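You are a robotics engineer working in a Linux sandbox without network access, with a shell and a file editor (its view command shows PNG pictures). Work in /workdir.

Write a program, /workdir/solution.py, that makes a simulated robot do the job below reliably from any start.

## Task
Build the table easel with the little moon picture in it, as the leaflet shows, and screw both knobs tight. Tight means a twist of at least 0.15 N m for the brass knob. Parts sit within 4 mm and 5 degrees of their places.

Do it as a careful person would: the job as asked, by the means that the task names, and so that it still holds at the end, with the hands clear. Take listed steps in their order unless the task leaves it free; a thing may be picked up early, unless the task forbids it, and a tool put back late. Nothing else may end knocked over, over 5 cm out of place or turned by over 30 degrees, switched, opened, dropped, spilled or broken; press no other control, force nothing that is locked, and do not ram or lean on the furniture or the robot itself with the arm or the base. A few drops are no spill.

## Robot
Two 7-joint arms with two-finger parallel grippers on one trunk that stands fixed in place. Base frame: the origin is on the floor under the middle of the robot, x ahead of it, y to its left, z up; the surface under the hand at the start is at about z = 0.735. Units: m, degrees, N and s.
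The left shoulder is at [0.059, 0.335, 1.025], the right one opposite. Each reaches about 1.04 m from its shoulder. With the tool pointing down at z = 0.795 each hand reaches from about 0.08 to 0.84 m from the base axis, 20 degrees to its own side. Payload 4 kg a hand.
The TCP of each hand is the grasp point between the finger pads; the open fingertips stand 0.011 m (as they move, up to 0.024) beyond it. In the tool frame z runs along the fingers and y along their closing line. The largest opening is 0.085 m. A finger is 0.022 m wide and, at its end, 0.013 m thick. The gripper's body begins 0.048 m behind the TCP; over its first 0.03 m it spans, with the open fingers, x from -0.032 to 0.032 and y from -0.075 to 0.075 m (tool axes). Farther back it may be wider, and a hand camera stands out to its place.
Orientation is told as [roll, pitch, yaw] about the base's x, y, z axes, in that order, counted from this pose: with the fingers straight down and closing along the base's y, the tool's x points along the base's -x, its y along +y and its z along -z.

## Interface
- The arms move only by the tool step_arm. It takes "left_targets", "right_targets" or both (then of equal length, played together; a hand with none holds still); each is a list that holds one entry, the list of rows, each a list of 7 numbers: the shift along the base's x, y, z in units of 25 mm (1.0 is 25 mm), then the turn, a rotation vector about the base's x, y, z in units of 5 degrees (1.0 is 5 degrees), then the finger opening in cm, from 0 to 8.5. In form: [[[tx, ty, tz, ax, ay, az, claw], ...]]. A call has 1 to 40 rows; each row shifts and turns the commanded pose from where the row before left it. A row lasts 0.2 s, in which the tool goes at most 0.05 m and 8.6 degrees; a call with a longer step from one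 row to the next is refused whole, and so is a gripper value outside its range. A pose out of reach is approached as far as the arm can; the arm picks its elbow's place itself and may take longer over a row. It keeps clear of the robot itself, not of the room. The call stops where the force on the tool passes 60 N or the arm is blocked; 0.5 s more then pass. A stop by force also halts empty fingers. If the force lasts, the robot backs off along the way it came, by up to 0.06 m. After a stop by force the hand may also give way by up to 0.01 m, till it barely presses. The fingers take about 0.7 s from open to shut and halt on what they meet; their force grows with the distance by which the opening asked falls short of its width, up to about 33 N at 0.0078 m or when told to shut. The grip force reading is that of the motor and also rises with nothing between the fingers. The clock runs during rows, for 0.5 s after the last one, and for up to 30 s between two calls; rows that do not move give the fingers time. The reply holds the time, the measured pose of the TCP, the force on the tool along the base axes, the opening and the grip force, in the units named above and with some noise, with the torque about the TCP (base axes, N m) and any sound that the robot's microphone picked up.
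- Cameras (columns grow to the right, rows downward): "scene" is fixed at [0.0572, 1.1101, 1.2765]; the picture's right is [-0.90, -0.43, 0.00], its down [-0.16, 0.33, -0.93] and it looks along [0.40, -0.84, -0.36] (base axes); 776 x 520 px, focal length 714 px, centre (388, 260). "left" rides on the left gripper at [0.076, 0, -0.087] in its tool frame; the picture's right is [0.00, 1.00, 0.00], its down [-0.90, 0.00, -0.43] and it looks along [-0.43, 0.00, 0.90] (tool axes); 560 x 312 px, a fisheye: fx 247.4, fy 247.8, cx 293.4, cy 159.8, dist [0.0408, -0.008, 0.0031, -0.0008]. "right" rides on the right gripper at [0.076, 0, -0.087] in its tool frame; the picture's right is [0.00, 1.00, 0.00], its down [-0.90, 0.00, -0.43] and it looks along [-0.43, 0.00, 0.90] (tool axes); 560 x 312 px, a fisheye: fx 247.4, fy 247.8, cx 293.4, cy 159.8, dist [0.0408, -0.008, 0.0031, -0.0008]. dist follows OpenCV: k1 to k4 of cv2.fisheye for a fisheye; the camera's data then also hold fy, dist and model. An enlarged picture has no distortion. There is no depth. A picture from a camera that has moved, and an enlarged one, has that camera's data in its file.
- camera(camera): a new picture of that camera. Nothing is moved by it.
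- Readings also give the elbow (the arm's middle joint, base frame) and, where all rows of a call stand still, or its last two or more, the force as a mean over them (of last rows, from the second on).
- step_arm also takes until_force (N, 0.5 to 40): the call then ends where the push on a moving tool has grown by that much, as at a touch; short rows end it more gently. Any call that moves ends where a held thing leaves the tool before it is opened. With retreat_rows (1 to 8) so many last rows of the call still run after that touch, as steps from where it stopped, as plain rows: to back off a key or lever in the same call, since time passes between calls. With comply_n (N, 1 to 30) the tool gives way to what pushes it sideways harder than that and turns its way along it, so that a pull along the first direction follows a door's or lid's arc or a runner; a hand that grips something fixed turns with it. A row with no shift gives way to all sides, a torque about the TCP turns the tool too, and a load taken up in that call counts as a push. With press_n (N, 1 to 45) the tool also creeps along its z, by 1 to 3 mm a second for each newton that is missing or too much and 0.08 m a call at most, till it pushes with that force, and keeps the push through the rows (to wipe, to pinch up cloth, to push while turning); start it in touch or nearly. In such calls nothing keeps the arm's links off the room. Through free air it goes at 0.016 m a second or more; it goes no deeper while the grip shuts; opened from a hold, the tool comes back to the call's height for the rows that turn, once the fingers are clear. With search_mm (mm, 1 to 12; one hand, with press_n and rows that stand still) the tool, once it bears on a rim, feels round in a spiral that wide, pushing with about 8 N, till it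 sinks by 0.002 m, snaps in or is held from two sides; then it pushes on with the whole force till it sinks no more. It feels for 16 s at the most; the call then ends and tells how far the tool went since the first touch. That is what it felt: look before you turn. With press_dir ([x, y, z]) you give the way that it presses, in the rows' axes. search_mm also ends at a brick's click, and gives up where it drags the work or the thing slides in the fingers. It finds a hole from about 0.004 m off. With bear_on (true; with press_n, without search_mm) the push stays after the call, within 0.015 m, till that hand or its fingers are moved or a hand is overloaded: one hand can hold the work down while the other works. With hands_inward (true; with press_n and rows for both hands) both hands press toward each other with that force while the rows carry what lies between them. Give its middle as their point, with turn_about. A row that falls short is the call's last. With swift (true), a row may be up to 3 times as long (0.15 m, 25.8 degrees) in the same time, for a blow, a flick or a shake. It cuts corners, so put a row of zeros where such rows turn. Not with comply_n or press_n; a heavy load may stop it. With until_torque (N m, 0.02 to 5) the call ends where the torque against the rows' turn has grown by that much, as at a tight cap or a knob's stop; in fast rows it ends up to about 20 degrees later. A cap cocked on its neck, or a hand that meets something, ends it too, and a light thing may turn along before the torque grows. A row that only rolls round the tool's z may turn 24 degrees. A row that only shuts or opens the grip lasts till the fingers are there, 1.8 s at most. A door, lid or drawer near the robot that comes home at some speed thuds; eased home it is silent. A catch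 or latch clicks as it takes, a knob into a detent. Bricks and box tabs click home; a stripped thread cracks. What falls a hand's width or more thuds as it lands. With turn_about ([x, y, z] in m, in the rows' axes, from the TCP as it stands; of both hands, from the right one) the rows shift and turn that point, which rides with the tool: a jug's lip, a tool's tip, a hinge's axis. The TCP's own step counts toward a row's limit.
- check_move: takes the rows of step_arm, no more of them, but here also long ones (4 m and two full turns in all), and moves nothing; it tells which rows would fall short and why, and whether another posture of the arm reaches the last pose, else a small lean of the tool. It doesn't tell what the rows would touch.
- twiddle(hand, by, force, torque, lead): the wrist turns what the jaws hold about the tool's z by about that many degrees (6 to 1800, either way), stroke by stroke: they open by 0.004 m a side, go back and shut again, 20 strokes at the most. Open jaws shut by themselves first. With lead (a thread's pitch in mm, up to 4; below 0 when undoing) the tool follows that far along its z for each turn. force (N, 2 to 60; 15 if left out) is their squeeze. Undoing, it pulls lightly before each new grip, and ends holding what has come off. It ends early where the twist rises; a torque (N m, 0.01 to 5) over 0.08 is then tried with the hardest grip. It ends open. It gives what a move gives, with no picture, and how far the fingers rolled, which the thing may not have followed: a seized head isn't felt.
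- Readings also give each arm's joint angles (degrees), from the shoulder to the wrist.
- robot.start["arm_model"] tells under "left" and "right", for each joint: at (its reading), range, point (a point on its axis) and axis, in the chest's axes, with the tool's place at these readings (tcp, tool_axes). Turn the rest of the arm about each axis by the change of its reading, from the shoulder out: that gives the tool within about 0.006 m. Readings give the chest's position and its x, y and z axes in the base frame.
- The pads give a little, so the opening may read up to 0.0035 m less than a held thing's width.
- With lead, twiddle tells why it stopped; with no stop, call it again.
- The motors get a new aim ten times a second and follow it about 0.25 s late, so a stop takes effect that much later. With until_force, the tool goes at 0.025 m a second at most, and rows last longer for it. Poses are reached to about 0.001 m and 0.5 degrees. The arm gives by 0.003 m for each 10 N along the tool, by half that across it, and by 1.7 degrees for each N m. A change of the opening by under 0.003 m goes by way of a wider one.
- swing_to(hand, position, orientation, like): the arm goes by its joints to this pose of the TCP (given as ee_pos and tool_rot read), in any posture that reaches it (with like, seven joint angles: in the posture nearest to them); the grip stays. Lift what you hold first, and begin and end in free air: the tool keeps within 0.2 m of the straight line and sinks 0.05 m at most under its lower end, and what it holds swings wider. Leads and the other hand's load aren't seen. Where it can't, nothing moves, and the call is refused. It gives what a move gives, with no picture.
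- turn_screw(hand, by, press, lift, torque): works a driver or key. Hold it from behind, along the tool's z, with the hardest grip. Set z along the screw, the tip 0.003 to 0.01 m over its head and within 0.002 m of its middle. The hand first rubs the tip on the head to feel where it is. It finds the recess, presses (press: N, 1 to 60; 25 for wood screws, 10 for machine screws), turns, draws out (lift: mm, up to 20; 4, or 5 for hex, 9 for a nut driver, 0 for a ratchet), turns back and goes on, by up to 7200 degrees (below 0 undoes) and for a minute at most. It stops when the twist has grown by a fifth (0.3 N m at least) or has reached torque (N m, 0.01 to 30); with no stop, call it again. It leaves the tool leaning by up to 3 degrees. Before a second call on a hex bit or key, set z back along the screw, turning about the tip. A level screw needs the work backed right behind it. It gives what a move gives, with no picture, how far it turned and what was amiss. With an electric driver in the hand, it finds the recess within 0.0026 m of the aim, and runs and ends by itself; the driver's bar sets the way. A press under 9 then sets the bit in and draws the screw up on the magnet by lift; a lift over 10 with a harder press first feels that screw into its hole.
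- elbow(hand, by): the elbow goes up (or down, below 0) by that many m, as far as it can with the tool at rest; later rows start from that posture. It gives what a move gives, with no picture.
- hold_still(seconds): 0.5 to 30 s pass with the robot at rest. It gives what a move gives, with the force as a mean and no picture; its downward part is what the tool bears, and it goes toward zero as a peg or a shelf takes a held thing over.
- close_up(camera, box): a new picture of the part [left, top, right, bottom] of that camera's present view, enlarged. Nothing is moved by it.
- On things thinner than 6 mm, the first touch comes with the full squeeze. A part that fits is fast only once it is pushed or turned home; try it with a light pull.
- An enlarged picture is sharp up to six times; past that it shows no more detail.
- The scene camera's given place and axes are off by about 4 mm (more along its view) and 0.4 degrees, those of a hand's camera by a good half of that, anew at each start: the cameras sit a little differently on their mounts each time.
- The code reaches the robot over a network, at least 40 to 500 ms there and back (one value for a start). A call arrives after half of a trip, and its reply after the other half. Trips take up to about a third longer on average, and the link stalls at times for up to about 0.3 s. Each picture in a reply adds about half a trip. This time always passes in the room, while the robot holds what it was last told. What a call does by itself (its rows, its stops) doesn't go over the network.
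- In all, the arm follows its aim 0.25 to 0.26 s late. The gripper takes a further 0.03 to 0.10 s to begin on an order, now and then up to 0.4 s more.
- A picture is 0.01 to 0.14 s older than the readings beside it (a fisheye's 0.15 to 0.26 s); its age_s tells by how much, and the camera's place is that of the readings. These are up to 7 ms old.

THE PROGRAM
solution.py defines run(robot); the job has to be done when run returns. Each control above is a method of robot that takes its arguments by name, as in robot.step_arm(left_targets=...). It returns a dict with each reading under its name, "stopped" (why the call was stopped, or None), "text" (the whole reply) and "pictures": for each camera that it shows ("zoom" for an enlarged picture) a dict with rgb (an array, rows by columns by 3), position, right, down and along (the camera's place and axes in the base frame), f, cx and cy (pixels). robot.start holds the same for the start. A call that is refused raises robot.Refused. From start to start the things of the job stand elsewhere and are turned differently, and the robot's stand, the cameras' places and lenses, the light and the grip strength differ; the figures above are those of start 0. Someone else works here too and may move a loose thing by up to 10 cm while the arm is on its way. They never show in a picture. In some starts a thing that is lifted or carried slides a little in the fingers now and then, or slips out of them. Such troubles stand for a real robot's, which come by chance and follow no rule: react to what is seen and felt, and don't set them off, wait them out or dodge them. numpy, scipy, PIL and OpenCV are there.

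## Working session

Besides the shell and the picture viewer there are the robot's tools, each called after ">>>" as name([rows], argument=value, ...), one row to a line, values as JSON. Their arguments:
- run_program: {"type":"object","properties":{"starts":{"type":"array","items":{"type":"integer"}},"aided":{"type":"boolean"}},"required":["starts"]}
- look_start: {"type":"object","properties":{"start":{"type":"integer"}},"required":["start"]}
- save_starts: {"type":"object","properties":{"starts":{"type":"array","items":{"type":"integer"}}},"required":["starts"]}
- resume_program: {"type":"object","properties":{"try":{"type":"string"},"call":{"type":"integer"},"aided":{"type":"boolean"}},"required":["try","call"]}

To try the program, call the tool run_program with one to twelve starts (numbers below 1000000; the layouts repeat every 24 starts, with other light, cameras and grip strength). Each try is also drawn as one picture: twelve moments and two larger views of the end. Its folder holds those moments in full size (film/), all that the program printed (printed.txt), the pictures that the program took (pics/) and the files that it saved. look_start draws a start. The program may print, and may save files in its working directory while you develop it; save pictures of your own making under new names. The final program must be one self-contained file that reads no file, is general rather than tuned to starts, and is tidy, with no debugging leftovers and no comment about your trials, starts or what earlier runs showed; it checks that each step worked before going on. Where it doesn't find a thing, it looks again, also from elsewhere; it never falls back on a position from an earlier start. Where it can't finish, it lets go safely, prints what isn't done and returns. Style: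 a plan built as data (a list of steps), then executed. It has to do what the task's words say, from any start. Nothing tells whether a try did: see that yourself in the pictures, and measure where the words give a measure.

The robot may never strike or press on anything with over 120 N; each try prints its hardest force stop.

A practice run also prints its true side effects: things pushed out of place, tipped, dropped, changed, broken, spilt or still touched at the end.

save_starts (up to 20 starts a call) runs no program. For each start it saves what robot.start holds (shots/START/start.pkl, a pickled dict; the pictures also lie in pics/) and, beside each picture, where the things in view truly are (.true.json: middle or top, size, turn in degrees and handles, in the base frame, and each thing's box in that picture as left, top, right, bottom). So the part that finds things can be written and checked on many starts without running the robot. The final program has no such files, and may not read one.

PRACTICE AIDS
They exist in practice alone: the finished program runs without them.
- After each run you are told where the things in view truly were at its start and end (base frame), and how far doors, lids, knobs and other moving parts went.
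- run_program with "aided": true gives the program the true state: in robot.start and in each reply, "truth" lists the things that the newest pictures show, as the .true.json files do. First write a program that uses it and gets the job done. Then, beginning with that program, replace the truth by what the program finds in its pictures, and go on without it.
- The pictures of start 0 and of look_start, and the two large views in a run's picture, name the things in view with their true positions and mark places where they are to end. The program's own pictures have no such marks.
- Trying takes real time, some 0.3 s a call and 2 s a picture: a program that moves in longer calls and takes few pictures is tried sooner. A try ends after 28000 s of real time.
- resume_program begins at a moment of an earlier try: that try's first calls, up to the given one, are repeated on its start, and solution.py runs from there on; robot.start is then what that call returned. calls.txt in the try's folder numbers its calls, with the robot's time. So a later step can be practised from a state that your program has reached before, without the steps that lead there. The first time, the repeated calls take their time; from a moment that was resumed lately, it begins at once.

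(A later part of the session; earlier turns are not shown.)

```bash
cd /workdir; cat dev/tail.py; cat src/60_finding.py; ls start0/pics
```

```text
# ================= development wrapper =================
import pickle, sys, time, traceback, io, glob, os, warnings
warnings.filterwarnings('ignore', message='Gimbal')
_RESUME = None  # (run folder, checkpoint name)
_run = run
class _P(pickle.Pickler):
    def persistent_id(s, o):
        if isinstance(o, Shape): return ('shape', o.name)
        if isinstance(o, _Log): return ('robot',)
        if isinstance(o, np.ndarray) and o.shape == (4, 4):
            for i, f in enumerate(FITTINGS.values()):
                for j, p in enumerate(f.places):
                    if p is o: return ('place', i, j)
        if isinstance(o, (Part, Arm, Workplace, Boxes, View)): return None
    def reducer_override(s, o):
        return NotImplemented
class _U(pickle.Unpickler):
    def find_class(s, m, n):
        return globals()[n] if n in ('Part', 'Arm', 'Workplace', 'Boxes', 'View', 'Grip', 'Move') else super().find_class(m, n)
    def persistent_load(s, p):
        if p[0] == 'shape': return next(v for v in globals().values() if isinstance(v, Shape) and v.name == p[1])
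        if p[0] == 'robot': return _state['robot']
        return list(FITTINGS.values())[p[1]].places[p[2]]
_state = {}
def _note(*a):
    with open('trace.txt', 'a') as f: print(*a, file=f)
def _fmt(pose):
    return '(%.1f %.1f %.1f | %.1f %.1f %.1f)' % (*(pose[:3, 3] * 1e3), *Rotation.from_matrix(pose[:3, :3]).as_euler('xyz', degrees=True))
class _Log:
    def __init__(s, robot, start=None, n=0):
        s.r, s.start, s.Refused, s.n, s.clock, s.truth = robot, start or robot.start, robot.Refused, n, 0, None
    def __getattr__(s, name):
        def call(**k):
            s.n += 1
            who = '/'.join(f.name for f in traceback.extract_stack()[-7:-1] if f.name not in ('order', 'call', '<lambda>', 'run', '_run', 'wrapped'))
            try: r = getattr(s.r, name)(**k)
            except s.Refused as e:
                _note(s.n, name, 'REFUSED', e, who); raise
            s.clock = r.get('clock', s.clock)
            opts = {a: (np.round(v, 3).tolist() if not isinstance(v, str) else v) for a, v in k.items() if 'targets' not in a}
            line = ''
            for h in ('left', 'right'):
                if (h + '_targets' in k or k.get('hand') == h) and h + '_ee_pos' in r:
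                    line += ' %s n%d p%s r%s F%s T%s w%.1f' % (h[0].upper(), len(k.get(h + '_targets', [[]])[0]), np.round(np.array(r[h + '_ee_pos']) * 1e3, 1).tolist(), r[h + '_tool_rot'], r[h + '_ft_force'], r[h + '_wrist_torque'], r[h + '_gripper_width'] * 1e3)
            extra = [l for l in r['text'].split('\n') if not l.startswith(("left_", "right_", "clock", "chest", "truth", "stopped")) and 'joints allow' not in l and 'as far as the arm can: row 1' not in l and l.strip()] if name not in ('close_up', 'camera') else ''
            _note(s.n, 't%.1f' % s.clock, name, opts or '', line, 'STOP[%s]' % r['stopped'].replace('the force on the tool changed by as much as was asked', 'touch').replace('; the commanded pose now lies on the row\'s line, as far along as the tool got', '').replace('stopped in ', '').replace('; the commanded pose is now the measured one', '') if r.get('stopped') else '', str(extra)[:400] if extra else '', '<%s>' % who)
            if name in ('close_up', 'camera') and r.get('truth'):
                s.truth = r['truth']
                with open('truth.pkl', 'ab') as f: pickle.dump((s.n, r['truth']), f)
            return r
        return call
_refit = Workplace.refit
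def wrapped(self, part, views, *a, **k):
    before = part.pose
    ok = _refit(self, part, views, *a, **k)
    sh = [round(float(support(self.whole(part), part.pose, [v], self.screens(part))[1]), 2) for v in views[-4:]]
    _note('   refit', part.shape.name, round(float(ok), 2) or False, _fmt(part.pose), 'moved', _fmt(inverse(before) @ part.pose), sh)
    with open('fits.pkl', 'ab') as f:
        pickle.dump(dict(n=self.robot.n, name=part.shape.name, ok=ok, before=before, pose=part.pose, views=[(v.n, v.mount.copy(), v.blockers.poses, v.blockers.halves) for v in views],
                         parts=[(p.shape.name, p.pose) for p in self.parts], k=self.parts.index(part) if part in self.parts else -1), f)
    return ok
Workplace.refit = wrapped
_picture = Workplace.picture
def _pic(self, arm, *a, **k):
    v = _picture(self, arm, *a, **k); v.n = self.robot.n
    with open('view%d.pkl' % v.n, 'wb') as f:
        pickle.dump(dict(n=v.n, arm=arm.name, given=v.given, focal=v.focal, centre=v.centre, jpg=cv2.imencode('.jpg', _state['rgb'], [cv2.IMWRITE_JPEG_QUALITY, 97, cv2.IMWRITE_JPEG_SAMPLING_FACTOR, cv2.IMWRITE_JPEG_SAMPLING_FACTOR_444])[1], blockers=(v.blockers.poses, v.blockers.halves), mount=arm.mount.copy(),
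                         parts=[(p.shape.name, p.pose) for p in self.parts]), f)
    return v
Workplace.picture = _pic
_vinit = View.__init__
def _vi(self, picture, *a):
    _state['rgb'] = picture['rgb']; _vinit(self, picture, *a)
View.__init__ = _vi
_sits = sits
def sits(work, part, in_base, views):
    ok = _sits(work, part, in_base, views)
    target, tilt = work.one(BASE).pose @ in_base, 0.02 if part.shape is KNOB else 2
    pose = fit(part.shape, target, views, work.screens(part), spread=(2, 2, 3, tilt, tilt, tilt), pivot=target @ frame(part.shape.middle), windows=MEDIUM)
    _note('   sits', part.shape.name, ok, _fmt(inverse(target @ frame(part.shape.middle)) @ pose @ frame(part.shape.middle)), [round(float(support(part.shape, pose, [v], work.screens(part), 1.0)[1]), 2) for v in views])
    return ok
_search_anyhow = search_anyhow
def search_anyhow(work, part, views, *a, **k):
    t0 = time.process_time(); pose = _search_anyhow(work, part, views, *a, **k)
    _note('   anyhow', part.shape.name, [v.n for v in views], pose is not None and (_fmt(pose), part.shape.laid(pose)[0], part.shape.lies_flat(pose), [round(float(support(part.shape, pose, [v], work.screens(part), 0.8)[1]), 2) for v in views]), 'cpu%.0f' % (time.process_time() - t0))
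    return pose
_pick_up = pick_up
def pick_up(work, move):
    _note('   MOVE', move.part.shape.name, move.arm.name, 'grip', _fmt(move.grip.pose), 'from', _fmt(move.part.pose), 'to', _fmt(move.target), 'mount' if move.place is not None else 'SHIFT')
    return _pick_up(work, move)
def _checkpointed(k, step):
    def action(work, *a):
        _note('==', k, step.words, 'call', work.robot.n, 'cpu%.0f' % time.process_time())
        try:
            state = dict(work.__dict__); state.pop('views', None)
            sys.modules.setdefault(Part.__module__, type(sys)('m')).__dict__.update({c.__name__: c for c in (Part, Arm, Workplace, Boxes, View, Grip, Move)})
            with open('cp%d.pkl' % work.robot.n, 'wb') as f: _P(f).dump((k, state, work.robot.start))
        except Exception as e: _note('no checkpoint', repr(e))
        try: return step.action(work, *a)
        except Exception as e:
            _note('!! TROUBLE' if isinstance(e, Trouble) else '!! TROUBLE CRASH ' + traceback.format_exc(), e, '/'.join(f.name for f in traceback.extract_tb(e.__traceback__)[1:])); raise
        finally:
            for p in work.parts: _note('     ', p.shape.name, _fmt(p.pose), 'placed' if p.place is not None else '', 'lost' if p.lost else '')
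    return step._replace(action=action)
def run(robot):
    global PLAN, Workplace
    np.set_printoptions(suppress=True, linewidth=200, precision=3)
    steps = [_checkpointed(k, s) for k, s in enumerate(PLAN)]
    log = _state['robot'] = _Log(robot)
    if _RESUME:
        with open('%s/cp%d.pkl' % _RESUME, 'rb') as f: _, state, log.start = _U(f).load()
        log.n = _RESUME[1]
        def init(self, robot): self.__dict__.update(state); self.views = []; _FIX(self)
        Workplace.__init__ = init
    PLAN[:] = steps[:_LAST]
    if _EXP:
        def exp(work):
            r = work.robot.hold_still(seconds=0.5)
            for a in work.arms: a.read(r); a.aim = a.pose; a.claw = min(OPEN, a.width)
            _state['done'] = True; _EXP(work)
        PLAN[:] = [Step('experiment', exp, (), lambda w: 'done' in _state)]
    try: _run(log)
    except Exception:
        print(sys.exc_info()[1], '/'.join('%s:%d' % (f.name, f.lineno) for f in traceback.extract_tb(sys.exc_info()[2])[3:]))
    _note('END t', log.clock, 'calls', log.n, 'cpu', time.process_time())
_LAST = None
_FIX = lambda work: None
_EXP = None
# ---------------------------------------------------------------- finding the parts

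KIT = (BASE, PICTURE, LEDGE, BAR, MAST, MAST, KNOB, KNOB)
MORE_SPOTS = ((0.25, 0.1), (0.25, 0.35), (0.05, 0.15), (0.1, -0.15), (0.1, -0.42), (0.3, 0.22), (0.12, 0.5))


def look_down(work, x, y, lean=0):
    """A wide picture of the table around a point, which is given from the table's front edge."""
    arm = work.arm_at(y)
    work.go(arm, arm.within_reach(viewpoint(np.array([work.edge + x, y, TABLE_Z]), 0.43, 0, lean, 180)))
    return work.picture(arm)


def find_table(work):
    """Find the table's front edge and the leaflet that stands on it."""
    views = []
    for x, y, yaw in ((0.55, 0.22, 90), (0.5, 0.25, 180)):
        for arm in work.arms:
            work.go(arm, viewpoint(np.array([x, y * arm.side, TABLE_Z]), 0.45, 0, 0, yaw * arm.side))
        views += [work.picture(arm) for arm in work.arms]
    table = best_fit(TABLE, [on_table(x, 0, 0) for x in np.arange(0.2, 0.7, 0.015)], views, Boxes(), 3.5,
                     spread=(20, 0.01, 0.01, 0.01, 0.01, 0.3))
    if table is None:
        raise Trouble('the edge of the table is not in sight')
    work.edge = table[0, 3]
    for arm in work.arms:
        arm.park = viewpoint(np.array([work.edge + 0.15, 0.28 * arm.side, TABLE_Z]), 0.45, -45 * arm.side, 12, 180)
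        work.park(arm)
    work.views = views + [work.picture(arm) for arm in work.arms]
    guesses = [on_table(work.edge + x, y, -90) for x in (0.21, 0.235) for y in np.arange(-0.45, 0.15, 0.02)]
    leaflet = best_fit(LEAFLET, guesses, work.views, Boxes(), 3.5, spread=(20, 20, 0.05, 0.02, 0.02, 3))
    if leaflet is None:
        raise Trouble('the leaflet is not in sight')
    work.leaflet = LEAFLET.boxes.at(leaflet)
    work.room = TABLE.boxes.at(on_table(work.edge, 0, 0)) + work.leaflet.grown(0.004)


def more_and_more(work, views):
    """The views as they are, and then again and again with one more, from another place."""
    yield views
    for spot in MORE_SPOTS:
        views.append(look_down(work, *spot, lean=10))
        yield views


def search_table(work, shape, views, part=None, tolerance=0.6):
    """Find a thing that rests on the table in its usual way."""
    for views in more_and_more(work, views):
        pose = search(shape, views, work.screens(part), work.area, tolerance)
        if pose is not None:
            return pose
    raise Trouble(f'the {shape.name} is not in sight')


def calibrate(work, base, views):
    """Find how each camera sits on its hand, from near views of the base."""
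    for arm in work.arms:
        for yaw, lean, azimuth in ((180, 15, 0), (90, 25, -90), (250, 10, -45)):
            work.go(arm, arm.within_reach(viewpoint(base.middle, 0.24, azimuth * arm.side, lean, yaw * arm.side)))
            views = views + [work.picture(arm, [base])]
        work.park(arm)
    base.pose = fit(BASE, base.pose, views, work.leaflet, windows=(8, 6, 4, 3, 2, 1, 1), calibrate=True)
    if min(support(BASE, base.pose, [view], work.leaflet, 1.5)[1] for view in views[-6:]) < ENOUGH_EDGES:
        raise Trouble('the base did not stay in its place')


def find_holder(work, views):
    """Fit the holder that the picture stands in; where it does not show well, it is taken to be right under it."""
    picture = work.one(PICTURE)
    standing = picture.pose
    if not work.all(HOLDER):
        work.parts.append(Part(HOLDER, standing))
    holder = work.one(HOLDER)
    holder.pose, holder.lost = HOLDER.laid(standing)[1], False
    picture.put(standing, None)
    work.refit(holder, views, (3, 3, 0.05, 0.02, 0.02, 1), holder.pose,
               [shift(x * MM) for x in (0, 6, -6, 12, -12, 18, -18)], FINE)
    picture.put(standing, holder)


def find_parts(work):
    """Find every part of the kit, and note where other things stand."""
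    views, work.views, work.parts = work.views, [], []
    for x, ys in ((0.16, (0.62, 0.42, 0.08)), (0.12, (-0.08, -0.42))):
        views += [look_down(work, x, y) for y in ys]
        work.park(work.arm_at(ys[0]))
    for shape in KIT:
        work.parts.append(Part(shape, search_table(work, shape, views, tolerance=3.5 if shape is BASE else 0.6)))
        if shape is BASE:
            calibrate(work, work.one(BASE), views)
        if shape is PICTURE:
            find_holder(work, views)
    work.room += clutter(views, work.solids() + work.leaflet, ((work.edge + 0.005, work.edge + 0.435), (-0.8, 0.9)))


# ---------------------------------------------------------------- finding a part again

def free_places(work, shape):
    taken = [part.place for part in work.all(shape)]
    return [place for place in FITTINGS[shape].places if not any(place is other for other in taken)]


def heights_in(shape):
    """From where to where over its place a part may be while it is on its way in."""
    return min(0.0, FITTINGS[shape].settling[2, 3]), FITTINGS[shape].entry


def caught_at(work, shape, pose):
    """The free place on the easel that a thing at this pose is part of the way into, or None."""
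    for place in free_places(work, shape) if shape in FITTINGS else ():
        local = inverse(work.one(BASE).pose @ SEAT @ place) @ pose
        x, y, height = apply(local, shape.middle) - shape.middle
        low, high = heights_in(shape)
        if np.hypot(x, y) < 0.015 and low - 0.005 < height < high + 0.03 and local[2, 2] > 0.9:
            return place
    return None


def search_anyhow(work, part, views, area, ruled_out, roughly):
    """The pose of a part that may lie any way up, on other things or on its way into the easel; or None."""
    shape, screens, seat = part.shape, work.screens(part), work.one(BASE).pose @ SEAT
    taken = work.room.at(shift(z=-0.005)) + ruled_out
    enough, lowest = (0.4, TABLE_Z - 0.012) if roughly else (0.6, TABLE_Z - 0.003)

    def allowed(pose):
        gap = shape.boxes.at(pose).gap(screens)
        rests = gap > -6 * MM and (gap < 8 * MM or shape.near(pose, shape.laid(pose)[1], 8 * MM, 12))
        return (apply(pose, shape.edges[:, 0])[:, 2].min() > lowest and has_room(shape, pose, taken)
                and (rests or caught_at(work, shape, pose) is not None))

    ways = ((0, 0), (0, 0.012), (0, 0.03), (0, 0.055)) if shape is KNOB else ((0, 0), (0, 0.014), (6, 0), (13, 0), (22, 0))
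    stances = [(rest, slope, height) for _, rest in shape.rests for slope, height in ways
               if shape.boxes.at(rest).corners()[..., 2].max() < 0.05 or not (slope or height)]
    guesses = list(itertools.islice(filter(allowed, guess(shape, stances, views, screens, area)), 100))
    guesses += [seat @ place @ shift(z=height) @ about(shape.middle, tilt) for place in free_places(work, shape)
                for height in np.arange(*np.add(heights_in(shape), (0, 0.012)), 0.011)
                for tilt in (np.eye(4), spin(Y, 6), spin(Y, -6), spin(X, 12))]
    return best_fit(shape, guesses, views, screens, 0.8, allowed, enough, spread=ANYHOW,
                    windows=MEDIUM if shape is KNOB else COARSE)


def look_around(work, part):
    """Near pictures of a part, from three sides."""
    idle = [arm for arm in work.arms if not work.held(arm)]
    arm, views = max(idle, key=lambda arm: arm.slack(frame(part.middle) @ DOWN)), []
    for leans in ((10, 25), (35, 50), (35, 50)):
        work.aim(arm, [part], 0.27, leans, lambda sight: -sum(sight @ view.pose[:3, 2] for view in views))
        views.append(work.picture(arm, [part]))
    return views


def note_how_it_lies(work, part, views):
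    """A part that was found may lie flat on the table, stand in its holder, or have dropped into its place."""
    flat, place = part.shape.laid(part.pose)[1], caught_at(work, part.shape, part.pose)
    if place is not None:
        in_base = SEAT @ FITTINGS[part.shape].settling @ place
        if sits(work, part, in_base, views):
            part.carrier, part.local, part.place = work.one(BASE), in_base, place
    elif part.shape.near(part.pose, flat, 2.5 * MM, 10):
        part.pose = flat
        work.refit(part, views, NUDGED, windows=FINE)
        if part.shape is PICTURE and abs(flat[2, 3] - TABLE_Z - PICTURE.rest[2, 3]) < 0.1 * MM:
            find_holder(work, views)


def find_fallen(work, part, views):
    """Find a part however it lies: roughly from above, and then from near by."""
    ruled_out = Boxes()
    for views in more_and_more(work, views):
        pose = search_anyhow(work, part, views, work.area, ruled_out, roughly=True)
        if pose is not None:
            part.put(pose, None)
            near, area = look_around(work, part), [(at - 0.13, at + 0.13) for at in part.middle[:2]]
            pose = search_anyhow(work, part, near, area, Boxes(), roughly=False)
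            if pose is not None:
                part.pose = pose
                return note_how_it_lies(work, part, near)
            ruled_out += part.boxes()
    raise Trouble(f'the {part.shape.name} is not in sight')


def has_moved(work, part, views):
    """Whether the views show the place of a loose part, but not the part."""
    screens, core = work.screens(part), apply(part.pose, part.shape.core)
    in_sight = max(view.shows(core, screens).mean() for view in views) > 0.7
    return in_sight and support(work.whole(part), part.pose, views, screens, 2.0)[1] < 0.4


def review(work):
    """Get ready for a move: find the parts that are not where they were, and park the hands, empty."""
    idle = [arm for arm in work.arms if not work.held(arm)]
    for arm in idle:
        work.park(arm)
    views = [work.picture(arm) for arm in idle]
    for part in work.parts:
        if part.place is None and part.shape is not HOLDER and not any(map(part.rides, work.arms)):
            part.lost = part.lost or has_moved(work, part, views)
    picture, holder = work.one(PICTURE), work.one(HOLDER)
    if picture.carrier is holder:
        picture.lost = holder.lost = picture.lost or holder.lost
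    if any(part.lost for part in work.parts) and work.one(BASE).carrier is None:
        work.refit(work.one(BASE), views)
    for part in work.parts:
        if part.lost and not any(map(part.rides, work.arms)):
            if part.shape in FITTINGS:
                find_fallen(work, part, views)
            else:
                part.pose = search_table(work, work.whole(part), views, part, 1.5)
            part.lost = False
    for arm in work.arms:
        if work.held(arm):
            put_back(work, arm)
        work.park(arm)
    if len(idle) < len(work.arms):
        review(work)


000_left.json
000_left.png
000_right.json
000_right.png
000_scene.json
000_scene.png
```

View /workdir/runs/034_start91/film.png

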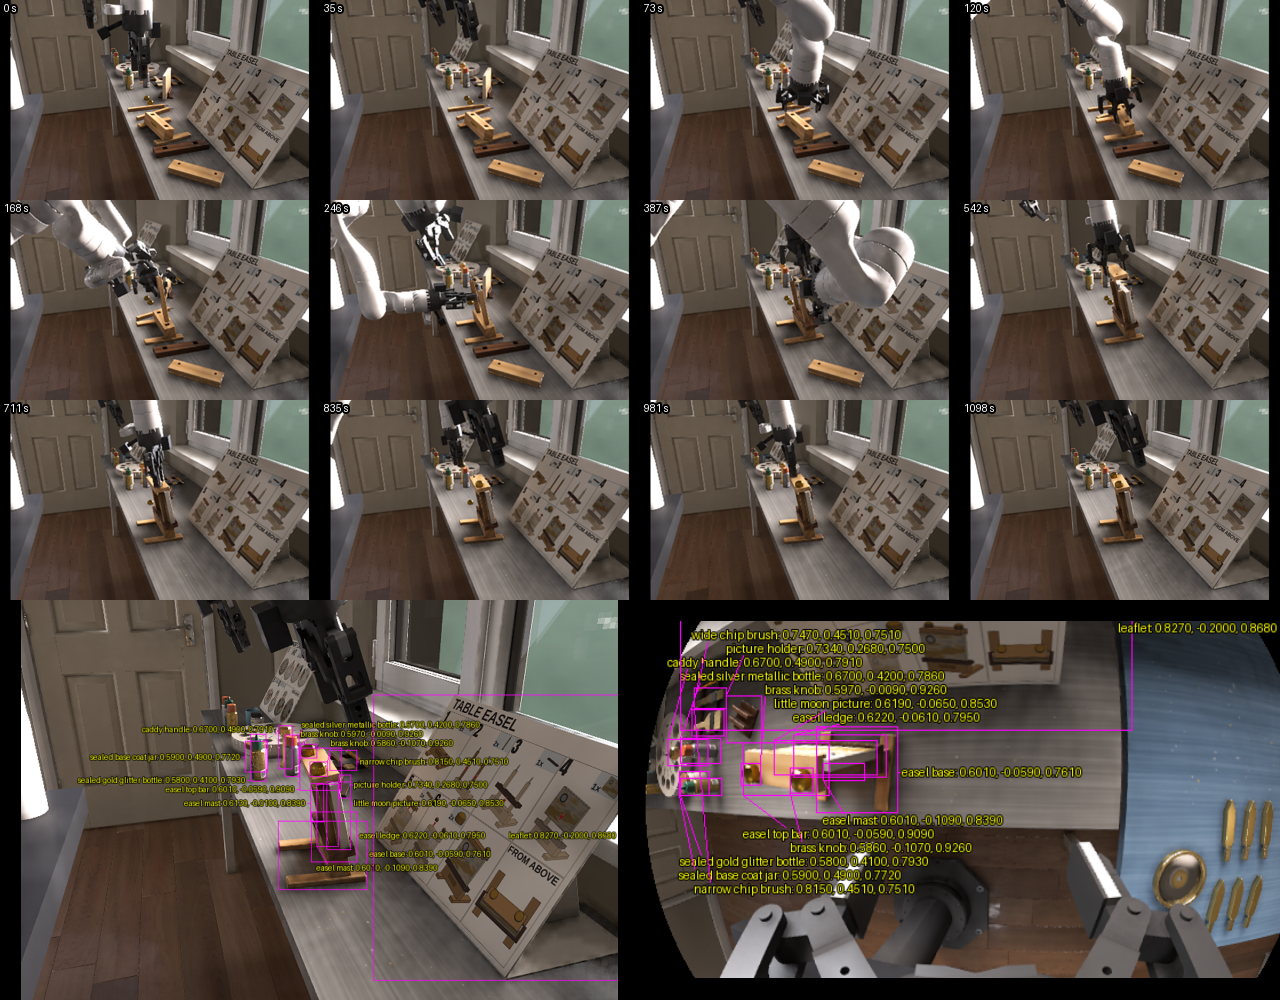

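```bash
cd /workdir; for r in 034_start85 034_start91; do echo $r; awk '/== 9 /{f=1} /== 10 /{f=0} f' runs/$r/trace.txt | grep -E "roll|refit" | cut -c1-250 | sed -E 's/p\[[^]]*\] //; s/<.*\/([a-z_]+\/roll).*/\1/' | tail -42; done
```

```text
034_start85
   refit base 0.86 (566.3 -98.2 735.2 | -0.1 -0.0 90.5) moved (-0.7 -0.3 0.0 | -0.0 0.0 0.0) [0.68]
   refit base 0.87 (565.7 -98.2 735.2 | -0.1 -0.0 90.4) moved (0.0 0.6 -0.0 | -0.0 0.0 -0.2) [0.7]
343 t677.9 step_arm {'until_torque': 0.3}  R n18 r[1.6, -10.4, -8.3] F[0.3, 0.1, -0.4] T[0.02, 0.03, 0.0] w35.8   regrip/roll
345 t685.8 step_arm {'until_torque': 0.08}  R n27 r[-10.9, -1.4, 84.1] F[0.5, 0.9, 1.3] T[-0.13, -0.13, 0.04] w25.3   run_down/roll
349 t695.4 step_arm {'until_torque': 0.3}  R n26 r[4.4, -10.0, -21.4] F[-0.1, 0.4, 0.3] T[-0.04, 0.02, 0.01] w36.4   regrip/roll
351 t702.6 step_arm {'until_torque': 0.08}  R n26 r[-10.6, -2.1, 82.4] F[-1.6, 0.4, 0.1] T[-0.02, 0.1, 0.03] w25.7   run_down/roll
355 t712.2 step_arm {'until_torque': 0.3}  R n26 r[4.7, -9.8, -22.4] F[-0.5, -0.5, -0.3] T[-0.01, 0.02, 0.03] w35.9   regrip/roll
357 t720.3 step_arm {'until_torque': 0.08}  R n26 r[-10.6, -2.0, 82.2] F[0.8, -0.4, -0.4] T[0.08, -0.08, 0.03] w25.6   run_down/roll
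364 t734.5 step_arm {'until_torque': 0.3}  R n26 r[4.5, -9.7, -21.7] F[0.2, -0.5, 0.3] T[-0.03, -0.04, 0.01] w35.6   regrip/roll
366 t742.8 step_arm {'until_torque': 0.08}  R n26 r[-10.7, -1.8, 81.9] F[-0.5, 0.2, -0.2] T[0.02, 0.03, 0.01] w25.8   run_down/roll
370 t752.5 step_arm {'until_torque': 0.3}  R n26 r[4.2, -9.9, -21.3] F[0.2, -0.9, -0.7] T[0.01, -0.03, 0.0] w35.8   regrip/roll
372 t760.0 step_arm {'until_torque': 0.08}  R n26 r[-10.9, -1.9, 81.8] F[0.4, 0.6, -0.3] T[-0.04, -0.07, -0.01] w25.3   run_down/roll
376 t769.6 step_arm {'until_torque': 0.3}  R n26 r[4.4, -10.3, -21.4] F[-0.2, -0.1, 0.2] T[0.0, -0.01, -0.01] w36.5   regrip/roll
378 t777.8 step_arm {'until_torque': 0.08}  R n26 r[-10.8, -1.8, 82.5] F[-0.4, -0.6, 0.2] T[-0.03, -0.01, 0.01] w26.0   run_down/roll
382 t788.2 step_arm {'until_torque': 0.3}  R n26 r[4.1, -10.1, -21.9] F[-0.7, -0.2, 0.0] T[0.0, 0.01, -0.03] w35.8   regrip/roll
384 t799.3 step_arm {'until_torque': 0.08}  R n40 r[-6.8, 8.3, 140.5] F[-1.5, 1.0, -0.4] T[-0.16, 0.15, 0.0] w25.2   run_down/roll
385 t802.8 step_arm {'until_torque': 0.08}  R n12 r[-10.9, -2.0, 81.5] F[-0.2, 1.8, 0.7] T[0.11, -0.07, 0.04] w25.2   run_down/roll
389 t812.8 step_arm {'until_torque': 0.3}  R n26 r[4.5, -10.2, -22.0] F[1.2, -0.7, -0.2] T[-0.02, -0.03, 0.02] w36.4   regrip/roll
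391 t818.6 step_arm {'until_torque': 0.08}  R n40 r[10.5, -3.7, -68.2] F[-0.2, -0.7, 0.2] T[-0.01, 0.03, 0.04] w26.2 STOP[row 11 (right hand): the torque grew by the amount asked]  run_down/roll
397 t826.7 step_arm {'press_n': 7}  R n1 r[10.8, -2.1, -75.9] F[-1.7, -1.2, 6.8] T[-0.05, 0.05, 0.02] w25.9   tighten/roll
398 t827.7 step_arm {'press_n': 7}  R n1 r[11.0, -0.8, -83.6] F[-2.5, -1.1, 7.0] T[-0.09, 0.07, 0.06] w25.9   tighten/roll
399 t828.8 step_arm {'press_n': 7}  R n1 r[10.9, 1.0, -91.6] F[-2.1, -2.3, 7.0] T[-0.06, 0.1, 0.07] w25.9   tighten/roll
400 t829.8 step_arm {'press_n': 7}  R n1 r[10.8, 2.4, -99.2] F[-2.5, -1.8, 6.5] T[-0.09, 0.01, 0.08] w25.9   tighten/roll
401 t830.9 step_arm {'press_n': 7}  R n1 r[10.6, 3.0, -102.4] F[-3.0, -3.1, 8.0] T[-0.04, 0.04, 0.17] w25.9   tighten/roll
402 t831.9 step_arm {'press_n': 7}  R n1 r[10.5, 3.6, -105.2] F[-3.8, -3.1, 6.5] T[-0.05, 0.11, 0.14] w25.9   tighten/roll
403 t833.2 step_arm {'press_n': 7}  R n1 r[10.3, 4.0, -108.1] F[-2.7, -2.0, 5.7] T[0.01, 0.11, 0.17] w25.9   tighten/roll
404 t834.2 step_arm {'press_n': 7}  R n1 r[10.0, 4.6, -111.2] F[-2.6, -1.5, 6.4] T[-0.07, 0.0, 0.17] w25.9   tighten/roll
405 t835.2 step_arm {'press_n': 7}  R n1 r[9.8, 5.3, -114.0] F[-2.6, -1.5, 5.7] T[-0.07, 0.02, 0.14] w25.9   tighten/roll
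406 t836.3 step_arm {'press_n': 7}  R n1 r[9.7, 5.7, -116.7] F[-1.9, 0.2, 7.4] T[-0.03, 0.0, 0.09] w25.9   tighten/roll
407 t837.3 step_arm {'press_n': 7}  R n1 r[9.1, 6.2, -119.6] F[-2.9, 2.9, 7.1] T[0.03, 0.01, 0.15] w25.9   tighten/roll
408 t838.4 step_arm {'press_n': 7}  R n1 r[8.6, 6.7, -122.8] F[-2.0, 1.6, 5.9] T[0.09, 0.04, 0.18] w25.9   tighten/roll
409 t839.4 step_arm {'press_n': 7}  R n1 r[8.5, 7.1, -125.9] F[-1.7, 1.4, 5.8] T[0.06, 0.05, 0.11] w25.6   tighten/roll
410 t840.5 step_arm {'press_n': 7}  R n1 r[7.9, 7.6, -128.9] F[-1.0, 1.2, 5.4] T[0.0, 0.02, 0.06] w25.0   tighten/roll
411 t841.5 step_arm {'press_n': 7}  R n1 r[7.0, 8.7, -136.7] F[-2.3, 0.3, 5.6] T[-0.07, -0.07, 0.17] w25.0   tighten/roll
412 t842.6 step_arm {'press_n': 7}  R n1 r[6.5, 9.1, -139.7] F[-1.6, 1.2, 5.1] T[-0.07, -0.02, 0.22] w25.0   tighten/roll
413 t843.7 step_arm {'press_n': 7}  R n1 r[6.1, 9.5, -142.6] F[0.0, 2.1, 5.1] T[-0.05, -0.11, 0.23] w25.0   tighten/roll
414 t844.8 step_arm {'press_n': 7}  R n1 r[5.6, 10.0, -145.4] F[-1.4, 2.1, 8.0] T[-0.09, -0.1, 0.28] w25.0   tighten/roll
   refit base False (565.7 -98.2 735.2 | -0.1 -0.0 90.4) moved (0.0 0.0 0.0 | 0.0 0.0 0.0) [0.12]
   refit base False (565.7 -98.2 735.2 | -0.1 -0.0 90.4) moved (0.0 0.0 0.0 | 0.0 0.0 0.0) [0.11]
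   refit base False (565.7 -98.2 735.2 | -0.1 -0.0 90.4) moved (0.0 0.0 0.0 | 0.0 0.0 0.0) [0.11, 0.21]
034_start91
   refit base 0.84 (611.5 -57.5 735.2 | 0.0 -0.1 89.8) moved (-0.7 0.5 -0.0 | 0.0 0.0 -0.2) [0.69]
   refit base 0.83 (611.7 -57.0 735.2 | 0.0 -0.1 90.0) moved (0.5 -0.1 -0.0 | -0.0 0.0 0.2) [0.68]
394 t662.5 step_arm {'until_torque': 0.3}  R n17 r[2.6, -10.0, -13.5] F[-0.7, -0.3, 0.1] T[0.0, 0.01, 0.0] w36.0   regrip/roll
396 t670.5 step_arm {'until_torque': 0.08}  R n27 r[-9.9, -2.5, 78.0] F[-1.1, 0.4, -0.5] T[0.09, 0.23, 0.04] w26.2   run_down/roll
400 t679.9 step_arm {'until_torque': 0.3}  R n26 r[5.2, -8.7, -28.4] F[0.2, 0.0, -0.8] T[0.01, 0.0, -0.01] w35.5   regrip/roll
402 t687.0 step_arm {'until_torque': 0.08}  R n26 r[-9.8, -3.0, 75.9] F[0.3, 0.8, 0.5] T[0.01, -0.11, 0.03] w25.2   run_down/roll
406 t695.6 step_arm {'until_torque': 0.3}  R n26 r[5.2, -9.0, -28.5] F[-1.4, -0.3, 0.6] T[-0.02, 0.0, 0.0] w36.5   regrip/roll
408 t702.7 step_arm {'until_torque': 0.08}  R n26 r[-9.7, -2.9, 75.5] F[-0.1, -0.1, -0.2] T[-0.02, 0.12, 0.01] w26.1   run_down/roll
412 t711.3 step_arm {'until_torque': 0.3}  R n26 r[5.1, -8.8, -28.8] F[-0.4, 0.7, 0.9] T[0.0, -0.04, 0.04] w35.9   regrip/roll
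414 t718.2 step_arm {'until_torque': 0.08}  R n26 r[-9.8, -2.7, 75.5] F[0.1, 0.9, -1.0] T[-0.05, 0.14, -0.04] w26.0   run_down/roll
418 t726.9 step_arm {'until_torque': 0.3}  R n26 r[4.9, -8.9, -28.2] F[0.4, -0.5, 0.0] T[0.02, 0.01, -0.01] w36.5   regrip/roll
420 t734.0 step_arm {'until_torque': 0.08}  R n26 r[-10.0, -2.6, 75.9] F[0.5, -0.3, 0.2] T[-0.02, -0.03, 0.02] w25.5   run_down/roll
424 t742.6 step_arm {'until_torque': 0.3}  R n26 r[4.6, -9.4, -27.6] F[1.1, -0.1, 0.5] T[-0.03, 0.01, 0.01] w35.6   regrip/roll
426 t750.5 step_arm {'until_torque': 0.08}  R n26 r[-10.2, -2.3, 76.5] F[-0.1, 1.0, 3.1] T[-0.03, -0.03, 0.02] w25.7   run_down/roll
430 t759.3 step_arm {'until_torque': 0.3}  R n26 r[4.7, -9.6, -27.4] F[0.4, -0.5, 0.2] T[0.0, -0.02, -0.02] w36.9   regrip/roll
432 t769.9 step_arm {'until_torque': 0.08}  R n40 r[-7.1, 7.8, 135.4] F[-0.2, -1.0, -1.2] T[-0.15, 0.14, -0.01] w25.7   run_down/roll
433 t772.9 step_arm {'until_torque': 0.08}  R n12 r[-10.3, -2.1, 76.4] F[0.0, 0.7, 1.0] T[0.02, 0.04, 0.0] w25.7   run_down/roll
437 t781.6 step_arm {'until_torque': 0.3}  R n26 r[4.5, -9.2, -27.5] F[0.2, -0.3, -0.1] T[0.01, 0.02, -0.04] w36.1   regrip/roll
439 t788.0 step_arm {'until_torque': 0.08}  R n40 r[9.8, 3.0, -108.7] F[-0.7, -1.1, 0.7] T[-0.01, 0.06, -0.04] w25.8 STOP[row 17 (right hand): the torque grew by the amount asked]  run_down/roll
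445 t794.7 step_arm {'press_n': 7}  R n1 r[9.3, 4.5, -116.3] F[-4.1, -1.0, 6.9] T[-0.01, 0.12, 0.18] w26.3   tighten/roll
446 t795.5 step_arm {'press_n': 7}  R n1 r[9.4, 4.7, -119.2] F[-1.8, -0.8, 5.3] T[-0.03, 0.08, 0.2] w26.3   tighten/roll
447 t796.3 step_arm {'press_n': 7}  R n1 r[9.1, 5.5, -122.2] F[-1.3, 0.1, 6.0] T[0.02, 0.03, 0.16] w25.7   tighten/roll
448 t797.1 step_arm {'press_n': 7}  R n1 r[8.6, 5.7, -125.3] F[-1.1, -0.5, 4.4] T[-0.02, 0.0, 0.13] w25.7   tighten/roll
449 t797.9 step_arm {'press_n': 7}  R n1 r[8.6, 6.6, -128.0] F[-2.1, -0.7, 7.7] T[0.0, 0.03, 0.18] w25.2   tighten/roll
450 t798.7 step_arm {'press_n': 7}  R n1 r[8.2, 6.7, -130.9] F[-1.4, -1.0, 7.4] T[-0.01, 0.0, 0.26] w25.2   tighten/roll
451 t799.7 step_arm {'press_n': 7}  R n1 r[7.8, 7.2, -134.0] F[-2.7, -0.9, 6.9] T[-0.05, 0.11, 0.25] w25.2   tighten/roll
452 t800.5 step_arm {'press_n': 7}  R n1 r[7.3, 7.8, -136.8] F[-0.7, 1.5, 6.5] T[-0.09, -0.07, 0.24] w25.2   tighten/roll
   refit base 0.76 (618.9 -57.9 735.2 | 0.0 -0.1 84.1) moved (-0.9 -7.2 -0.0 | -0.0 -0.0 -5.9) [0.62]
   refit base 0.75 (618.9 -57.8 735.2 | 0.0 -0.1 84.1) moved (0.1 -0.0 -0.0 | 0.0 -0.0 0.1) [0.6]
```

```bash
cd /workdir; sed -n 1,75p src/30_arms.py; sed -n 60,143p src/25_vision.py; grep -n "^def \|^class \|^[A-Z_, ]* = " src/10_geometry.py
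```

```text
# ---------------------------------------------------------------- arms

DOWN = frame(axes=np.diag([-1.0, 1.0, -1.0]))
HAND_CAMERA = frame((0.076, 0, -0.087), np.array([Y, unit(np.array([-0.9026, 0, -0.4306])),
                                                  unit(np.array([-0.4306, 0, 0.9026]))]).T)
SIGHT_LINE = 11.5
OPEN = 0.085
WRIST_BACK = 0.31
UPPER_ARM, FOREARM = 0.421, 0.314
ARM_REACH = 0.727
MOST_DROOP, LEAST_DROOP = 28, 15
GIVE = np.array([0.15, 0.15, 0.3]) * MM
EASY_JOINTS = np.array([(-100, 100), (-35, 90), (-100, 100), (4, 136), (-145, 145), (18, 114), (-168, 168)])
WIDE_JOINTS = np.array([(-120, 120), (-50, 105), (-120, 120), (4, 141), (-160, 160), (9, 115), (-171, 171)])
EASY_POSTURE = np.array([0.0, 5.0, 5.0, 100.0, -10.0, 55.0, 10.0])
HAND_BODY = Boxes.spans((-31, 31, -42, 42, -100, -47), (-20, 20, -74, 74, -96, -31),
                        (-37, 37, -37, 37, -240, -100), (-44, 44, -44, 44, -355, -240),
                        (-53, -28, -15, 15, -121, -82), (30, 78, -48, 48, -169, -139))
CAMERA_BODY = Boxes.spans((62, 101, -15, 15, -116, -81), (30, 70, -8, 8, -126, -100))


def fingertip(width):
    """How far the fingertips stand beyond the TCP at this opening."""
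    return np.interp(width, (0, 0.014, 0.028, 0.043, 0.06, 0.075, 0.085),
                     (0.024, 0.0239, 0.0231, 0.0215, 0.0185, 0.0145, 0.011))


def finger_boxes(width):
    half, tip = width / 2 / MM, fingertip(width) / MM
    return Boxes.join(Boxes.spans((-11, 11, side * half, side * (half + 13), tip - 39, tip),
                                  (-14, 14, side * (half + 1), side * (half + 31), tip - 54, tip - 39),
                                  (-19, 19, side * min(half, 20), side * (half + 14), -60, tip - 50))
                      for side in (-1, 1))


def hand_boxes(width):
    return (HAND_BODY + CAMERA_BODY).grown(2 * MM) + finger_boxes(width)


def viewpoint(target, away, azimuth, lean, yaw):
    """The tool's pose at which its camera looks at a point, leaning from straight down toward an azimuth."""
    sight = spin(Z, azimuth) @ spin(Y, -lean) @ spin(Z, yaw - azimuth)
    axes = (sight @ spin(Y, SIGHT_LINE) @ DOWN)[:3, :3]
    return frame(target + away * sight[:3, 2] - axes @ HAND_CAMERA[:3, 3], axes)


def swing_twist(pose):
    """Split a tool's orientation into its lean from straight down and its turn about itself."""
    axis = cross(-Z, pose[:3, 2])
    swing = unit(axis) * np.arctan2(np.linalg.norm(axis), -pose[2, 2])
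    return swing, heading(-rodrigues(-swing) @ pose[:3, 0])


def glide(start, end, long_way=False, step=0.04, angle=8.0):
    """The poses, one row apart, of a straight move; the hand may turn the long way round."""
    (swing0, twist0), (swing1, twist1) = swing_twist(start), swing_twist(end)
    twist = wrap(twist1 - twist0)
    if long_way:
        twist -= np.copysign(360.0, twist)

    def pose_at(t):
        axes = rodrigues(swing0 + t * (swing1 - swing0)) @ (spin(Z, twist0 + t * twist) @ DOWN)[:3, :3]
        return frame(start[:3, 3] + t * (end[:3, 3] - start[:3, 3]), axes)

    rate = max(angle_between(pose_at(t), pose_at(t + 0.02)) for t in (0.0, 0.49, 0.98)) / 0.02
    count = int(np.ceil(max(distance(start, end) / step, rate / angle, 1)))
    return [pose_at(k / count) for k in range(1, count + 1)]


class Arm:
    """One arm: its readings, and a model that tells how it will follow a path."""

    def __init__(self, name, start):
        self.name = name
        self.side = 1 if name == 'left' else -1
    def edges_near(self, pixels, along, window):
        """How far across its direction each edge really is, and how plainly it shows (0 to 1)."""
        steps = np.arange(-window - 2, window + 2.1, 0.5)
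        across = pixels[:, None] + (along[:, ::-1] * (-1, 1))[:, None] * steps[:, None]
        profile = sum(self.sample(across + k * along[:, None]) for k in (-1.5, 0, 1.5)) / 3
        slope = np.linalg.norm(profile[:, 2:] - profile[:, :-2], axis=2) / (profile[:, 1:-1].mean(2) + DARK)
        before, here, after = slope[:, :-2], slope[:, 1:-1], slope[:, 2:]
        merit = np.sqrt(here) * np.exp(-(steps[2:-2] / window) ** 2) * ((here >= before) & (here > after))
        best = np.arange(len(pixels)), merit.argmax(1)
        finer = (before - after)[best] / ((before + after - 2 * here)[best] - 1e-9) / 4
        plainness = ((here[best] - 0.025) / 0.075).clip(0, 1) * (merit[best] > 0)
        return steps[2:-2][best[1]] + finer.clip(-1, 1), plainness


def match(shape, pose, view, blockers, window):
    """The edges of a thing in one view: points, directions in the picture, misses and weights."""
    points, tangents = shape.outline(apply(inverse(pose), view.pose[:3, 3]))
    points, tangents = apply(pose, points), tangents @ pose[:3, :3].T
    shown = view.shows(points, blockers)
    points, pixels = points[shown], view.project(points[shown])
    along = unit(view.project(points + 1e-4 * tangents[shown]) - pixels)
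    misses, weights = view.edges_near(pixels, along, window) if len(points) else (np.zeros(0),) * 2
    return points, along, misses, weights


def fit(shape, pose, views, blockers, spread=ON_TABLE, pivot=None, windows=COARSE, calibrate=False):
    """Move a pose till the thing's edges lie on those in the views.

    spread (mm and degrees, in the pivot's axes) tells how far it may be off, windows (mm) how far
    to look for an edge in each round. With calibrate, the cameras' mounts are fitted too.
    """
    pivot = frame(apply(pose, shape.middle)) if pivot is None else pivot
    local, twist = inverse(pivot) @ pose, np.zeros(6)
    mounts = list({id(view.mount): view.mount for view in views}.values()) if calibrate else []
    spread = np.r_[np.multiply(spread[:3], MM), np.radians(spread[3:]), np.tile(MOUNT_SPREAD, len(mounts))]
    for window in windows:
        found = []
        for view in views:
            width = max(2.0, window * view.pixels_per_mm(apply(pose, shape.middle)))
            points, along, miss, weight = match(shape, pose, view, blockers, width)
            camera = view.pose
            seen, across = apply(inverse(camera), points), along[:, ::-1] * (-1, 1)
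            rate = view.focal / seen[:, 2:] * np.c_[across, -(across * seen[:, :2]).sum(1) / seen[:, 2]]
            push = rate @ camera[:3, :3].T @ pivot[:3, :3]
            columns = [push, np.cross(apply(inverse(pivot), points), push)]
            columns += [-np.c_[rate, np.cross(seen, rate)] * (view.mount is mount) for mount in mounts]
            found.append((np.hstack(columns), miss, weight, np.full(len(miss), width)))
        rows, misses, weights, widths = map(np.concatenate, zip(*found))
        step, state = np.zeros(len(spread)), np.concatenate([twist, *mounts])
        for scale in (1.0, 0.5, 0.3, 0.2):
            trust = weights / (1 + ((misses - rows @ step) / np.maximum(widths * scale, 0.5)) ** 2)
            step = np.linalg.solve((rows.T * trust) @ rows + np.diag(spread ** -2.0),
                                   (rows.T * trust) @ misses - state / spread ** 2)
        for k, unknown in enumerate([twist, *mounts]):
            unknown += step[6 * k:6 * k + 6]
        pose = pivot @ twist_pose(twist) @ local
    return pose


def support(shape, pose, views, blockers, tolerance=0.6):
    """How well the views bear out a pose: the weight of the evidence, and the share of edges found."""
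    hits, coloured = [], [0.5]
    for view in views:
        width = max(1.2, tolerance * view.pixels_per_mm(apply(pose, shape.middle)))
        points, _, misses, weights = match(shape, pose, view, blockers, 2 * width)
        if len(points):
            washed_out = (weights < 0.3) & (view.sample(view.project(points)[None])[0, :, 1] > GLARE)
            hits.extend((weights * np.exp(-(misses / width) ** 2 / 2))[~washed_out])
        core = apply(pose, shape.core)
        core = core[view.shows(core, blockers)]
        if shape.colour and len(core):
            coloured.extend(shape.colour(*view.tint(view.project(core)[None]))[0])
    found = sum(hits) * min(1.0, 2 * np.mean(coloured))
    return found - 0.45 * len(hits), found / max(len(hits), 25)


def best_fit(shape, guesses, views, blockers, tolerance=0.6, allowed=lambda pose: True, enough=ENOUGH_EDGES, **options):
    """Of several guesses, the fitted pose that the views bear out best, or None; in a near tie, the first."""
    poses = list(filter(allowed, (fit(shape, guess, views, blockers, **options) for guess in filter(allowed, guesses))))
    rated = [(*support(shape, pose, views, blockers, tolerance), k) for k, pose in enumerate(poses)]
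    borne_out = [(evidence + 2 * (k == 0), k) for evidence, share, k in rated if share > enough]
    return poses[max(borne_out)[1]] if borne_out else None


18:MM = 0.001
19:X, Y, Z = np.eye(3)
20:TABLE_Z = 0.735
23:class Trouble(Exception):
27:def first(results):
34:def unit(v):
38:def cross(a, b):
42:def wrap(angle):
46:def rodrigues(vector):
50:def rotation_vector(matrix):
54:def frame(position=(0, 0, 0), axes=None):
62:def shift(x=0.0, y=0.0, z=0.0):
66:def spin(axis, angle):
70:def inverse(pose):
74:def apply(pose, points):
78:def on_table(x, y, yaw):
82:def heading(direction):
86:def distance(a, b):
90:def angle_between(a, b):
94:def tilt_between(a, b):
99:def about(point, change):
104:def tipping(a, b):
109:class Boxes:
```

```bash
cd /workdir; cp -r src dev/src_v6; python3 - <<'E'
import sys; sys.path.insert(0,'dev'); from sub import sub
sub('src/40_workplace.py',"self.shape, self.place, self.origin, self.lost, self.tight = shape, None, None, False, False","self.shape, self.place, self.origin, self.lost, self.finished = shape, None, None, False, False")
sub('src/80_plan.py',"""    base, knob = work.one(BASE), next(part for part in work.all(KNOB) if part.place is not None and not part.tight)
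""","""    base = work.one(BASE)
    knob = next(part for part in work.all(KNOB) if part.place is not None and not part.finished)
""")
sub('src/80_plan.py',"    knob.tight = True\n","""    knob.finished = True


def centre_picture(work):
    \"\"\"See whether the picture still stands in the middle of the ledge, and nudge it there if it does not.\"\"\"
    review(work)
    picture = work.one(PICTURE)
    offset = picture_offset(work, work.arm_at(picture.middle[1]))
    picture.finished = abs(offset) < OFF_CENTRE
    if not picture.finished:
        nudge_picture(work, -offset)
""")
sub('src/80_plan.py',"""def knobs_tight(count):
    return lambda work: sum(part.tight for part in work.parts) >= count
""","""def finished(shape, count):
    return lambda work: sum(part.finished for part in work.all(shape)) >= count
""")
sub('src/80_plan.py',"knobs_tight(1)","finished(KNOB, 1)")
sub('src/80_plan.py',"knobs_tight(2)),\n","finished(KNOB, 2)),\n    Step('see that the picture stands in the middle', centre_picture, (), finished(PICTURE, 1)),\n")
sub('src/70_mounting.py',"# ---------------------------------------------------------------- the knobs\n",'''# ---------------------------------------------------------------- the picture on the finished easel

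OFF_CENTRE = 2.3 * MM
NUDGE_START = 0.012


def picture_offset(work, arm):
    """How far along the ledge the picture stands from its middle."""
    base, picture, views = work.one(BASE), work.one(PICTURE), []
    for _ in range(4):
        work.aim(arm, [picture, base], 0.3, (35, 50, 65), lambda sight: abs(sight @ base.pose[:3, 1]) - sum(
            max(0.0, sight @ view.pose[:3, 2]) ** 4 for view in views))
        views.append(work.picture(arm, [picture, base]))
        if len(views) > 1 and all(
                see_easel(work, views, spread) and work.refit(picture, views, (4, 0.5, 0.5, 0.3, 0.3, 0.3), picture.pose,
                                                              [shift(x * MM) for x in (0, 4, -4, 8, -8)], FINE)
                for spread in (ON_TABLE, NUDGED)):
            return picture.local[0, 3]
    raise Trouble('the picture is not plain to see')


def nudge_picture(work, way):
    """Push the picture so far along the ledge with the tips of the closed fingers."""
    picture, fingers, options = work.one(PICTURE), finger_boxes(0.0), []
    side = picture.pose @ spin(Z, 180 * (way > 0)) @ shift(PICTURE.boxes.halves[0, 0])
    for height, lean, turn in itertools.product((0.04, 0.06, 0.085), (45, 60, 30, 75, 10), range(0, 360, 90)):
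        slant = spin(Y, lean) @ spin(Z, turn) @ DOWN @ shift(z=-fingertip(0.0))
        touch = side @ shift(-fingers.at(slant).corners()[..., 0].min(), 0, height) @ slant
        start, end = (shift(*side[:3, 0] * out) @ touch for out in (NUDGE_START, -abs(way)))
        for arm in work.arms:
            if hand_boxes(0.0).at(end).gap(work.obstacles(arm, picture)) > 3 * MM:
                options.append((max(arm.strain(start), arm.strain(end)) + 5 * height, arm, start, end))
    for cost, arm, start, end in sorted(options, key=lambda option: option[0]):
        if cost < np.inf:
            work.set_claw(arm, 0.0)
            if work.way(arm, start):
                work.go(arm, start)
                work.settle(arm, start)
                work.feel(arm, end, 3, pace=0.001)
                return work.settle(arm, start)
    raise Trouble('there is no way to nudge the picture')


# ---------------------------------------------------------------- the knobs
''')
E
grep -n "tight\b" src/*.py | head -20; grep -n "ON_TABLE =\|NUDGED =\|FINE =\|MEDIUM =\|COARSE =\|COARSE," src/25*.py
./build.sh dev "MOST_TRIES=3" "_RESUME=('/workdir/runs/034_start91',526)" "def _FIX(work):
    for p in work.parts: p.finished=p.tight"; tail -3 runs/034_start91/trace.txt; grep "^==" runs/034_start91/trace.txt | tail -3
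```

```text
src/10_geometry.py:1:"""Build the table easel with the moon picture in it and screw both knobs tight.
src/70_mounting.py:327:    """Turn a knob on in small steps, reading the twist after each; True once it is tight.
src/70_mounting.py:350:    """Turn a knob down its thread, more slowly toward its end, and then tight."""
src/70_mounting.py:357:    raise Trouble('the knob does not come tight')
src/80_plan.py:66:def screw_tight(work):
src/80_plan.py:67:    """Take hold of a knob that sits loosely on its stud, and screw it tight."""
src/80_plan.py:165:    Step('screw the first knob tight', screw_tight, (), finished(KNOB, 1)),
src/80_plan.py:167:    Step('screw the second knob tight', screw_tight, (), finished(KNOB, 2)),
5:ON_TABLE = (20, 20, 0.05, 0.02, 0.02, 15)
6:NUDGED = (2, 2, 0.05, 0.02, 0.02, 1.5)
8:COARSE = (12, 8, 5, 3, 2, 1)
9:MEDIUM = (5, 3, 2, 1)
10:FINE = (3, 2, 1.2, 0.8)
85:def fit(shape, pose, views, blockers, spread=ON_TABLE, pivot=None, windows=COARSE, calibrate=False):
606 t1096.4 step_arm   R n16 p[547.8, -331.9, 1065.9] r[-9.7, 19.6, 176.9] F[0.5, 0.0, 0.0] T[-0.01, -0.03, -0.03] w45.2   <clear_hands/attempt/park/travel/drive>
607 t1097.6 step_arm   R n1 p[547.9, -331.5, 1065.9] r[-9.6, 19.6, 176.9] F[0.2, 0.9, -0.1] T[0.01, -0.02, 0.0] w85.1   <clear_hands/attempt/park/set_claw/drive>
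END t 1097.6 calls 607 cpu 65.847206105
== 10 put the second knob on its stud call 474 cpu58
== 10 put the second knob on its stud call 475 cpu58
== 11 screw the second knob tight call 526 cpu64
```

```bash
cd /workdir; grep "^== 11" runs/034_start85/trace.txt; tail -1 runs/034_start85/trace.txt
cat > dev/exp_c.txt <<'E'
def _FIX(work):
    for p in work.parts: p.finished = p.shape is KNOB
def _EXP(work):
    work.gripped.clear()
    for k in range(3):
        centre_picture(work)
        print('offset', work.one(PICTURE).local[0, 3] * 1e3, work.one(PICTURE).finished)
        if work.one(PICTURE).finished: break
E
./build.sh dev "MOST_TRIES=1" "_RESUME=('/workdir/runs/034_start91',526)" "$(cat dev/exp_c.txt)"
```

```text
== 11 screw the second knob tight call 466 cpu57
END t 1195.1 calls 579 cpu 61.253791828
```

>>> resume_program(try="034_start91", call=607, aided=true)

```text
start 91: the program ran to its end; ended at 1133 s after 21 calls; force stops 0; side effects: easel ledge on the floor; easel knob0 was dropped, not set down; easel knob1 was dropped, not set down; easel ledge was dropped, not set down; picture: runs/035_start91/film.png
truly, at the start (base frame, m): easel base middle [0.612, -0.065, 0.761], turned -79.0 degrees; easel mast middle [0.627, 0.078, 0.742], turned -71.0 degrees; easel mast middle [0.614, 0.139, 0.742], turned -91.0 degrees; easel ledge middle [0.63, -0.193, 0.744], turned 0.0 degrees; easel top bar middle [0.622, -0.319, 0.744], turned -43.0 degrees; little moon picture middle [0.734, 0.268, 0.798], turned -117.0 degrees; brass knob middle [0.631, 0.248, 0.744], turned 94.0 degrees; brass knob middle [0.633, 0.192, 0.744], turned -117.0 degrees; leaflet middle [0.827, -0.2, 0.868], turned -90.0 degrees; sealed gold glitter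 bottle middle [0.58, 0.41, 0.793], turned -90.0 degrees; sealed silver metallic bottle middle [0.67, 0.42, 0.786], turned -90.0 degrees
truly, at the end (base frame, m): easel base middle [0.513, 0.024, 0.755], turned 162.0 degrees; easel mast middle [0.458, 0.047, 0.828], turned -19.0 degrees; easel mast middle [0.553, 0.016, 0.838], turned -107.0 degrees; easel ledge middle [0.265, -0.056, 0.043], turned -27.0 degrees; easel top bar middle [0.622, -0.319, 0.744], turned -43.0 degrees; little moon picture middle [0.677, -0.081, 0.742], turned 88.0 degrees; brass knob middle [0.664, -0.112, 0.763], turned -98.0 degrees; brass knob middle [0.593, -0.025, 0.746], turned -62.0 degrees; sealed gold glitter bottle middle [0.58, 0.41, 0.793], turned -90.0 degrees; sealed silver metallic bottle middle [0.67, 0.42, 0.786], turned -90.0 degrees; caddy handle middle [0.67, 0.49, 0.791], turned 90.0 degrees; sealed base coat jar middle [0.59, 0.49, 0.772], turned -90.0 degrees; picture holder middle [0.734, 0.268, 0.75], turned -117.0 degrees; wide chip brush middle [0.747, 0.451, 0.751], turned 0.0 degrees; leaflet middle [0.833, -0.203, 0.868], turned -92.0 degrees; narrow chip brush middle [0.815, 0.451, 0.751], turned 0.0 degrees
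experiment
  the base is not in sight
```

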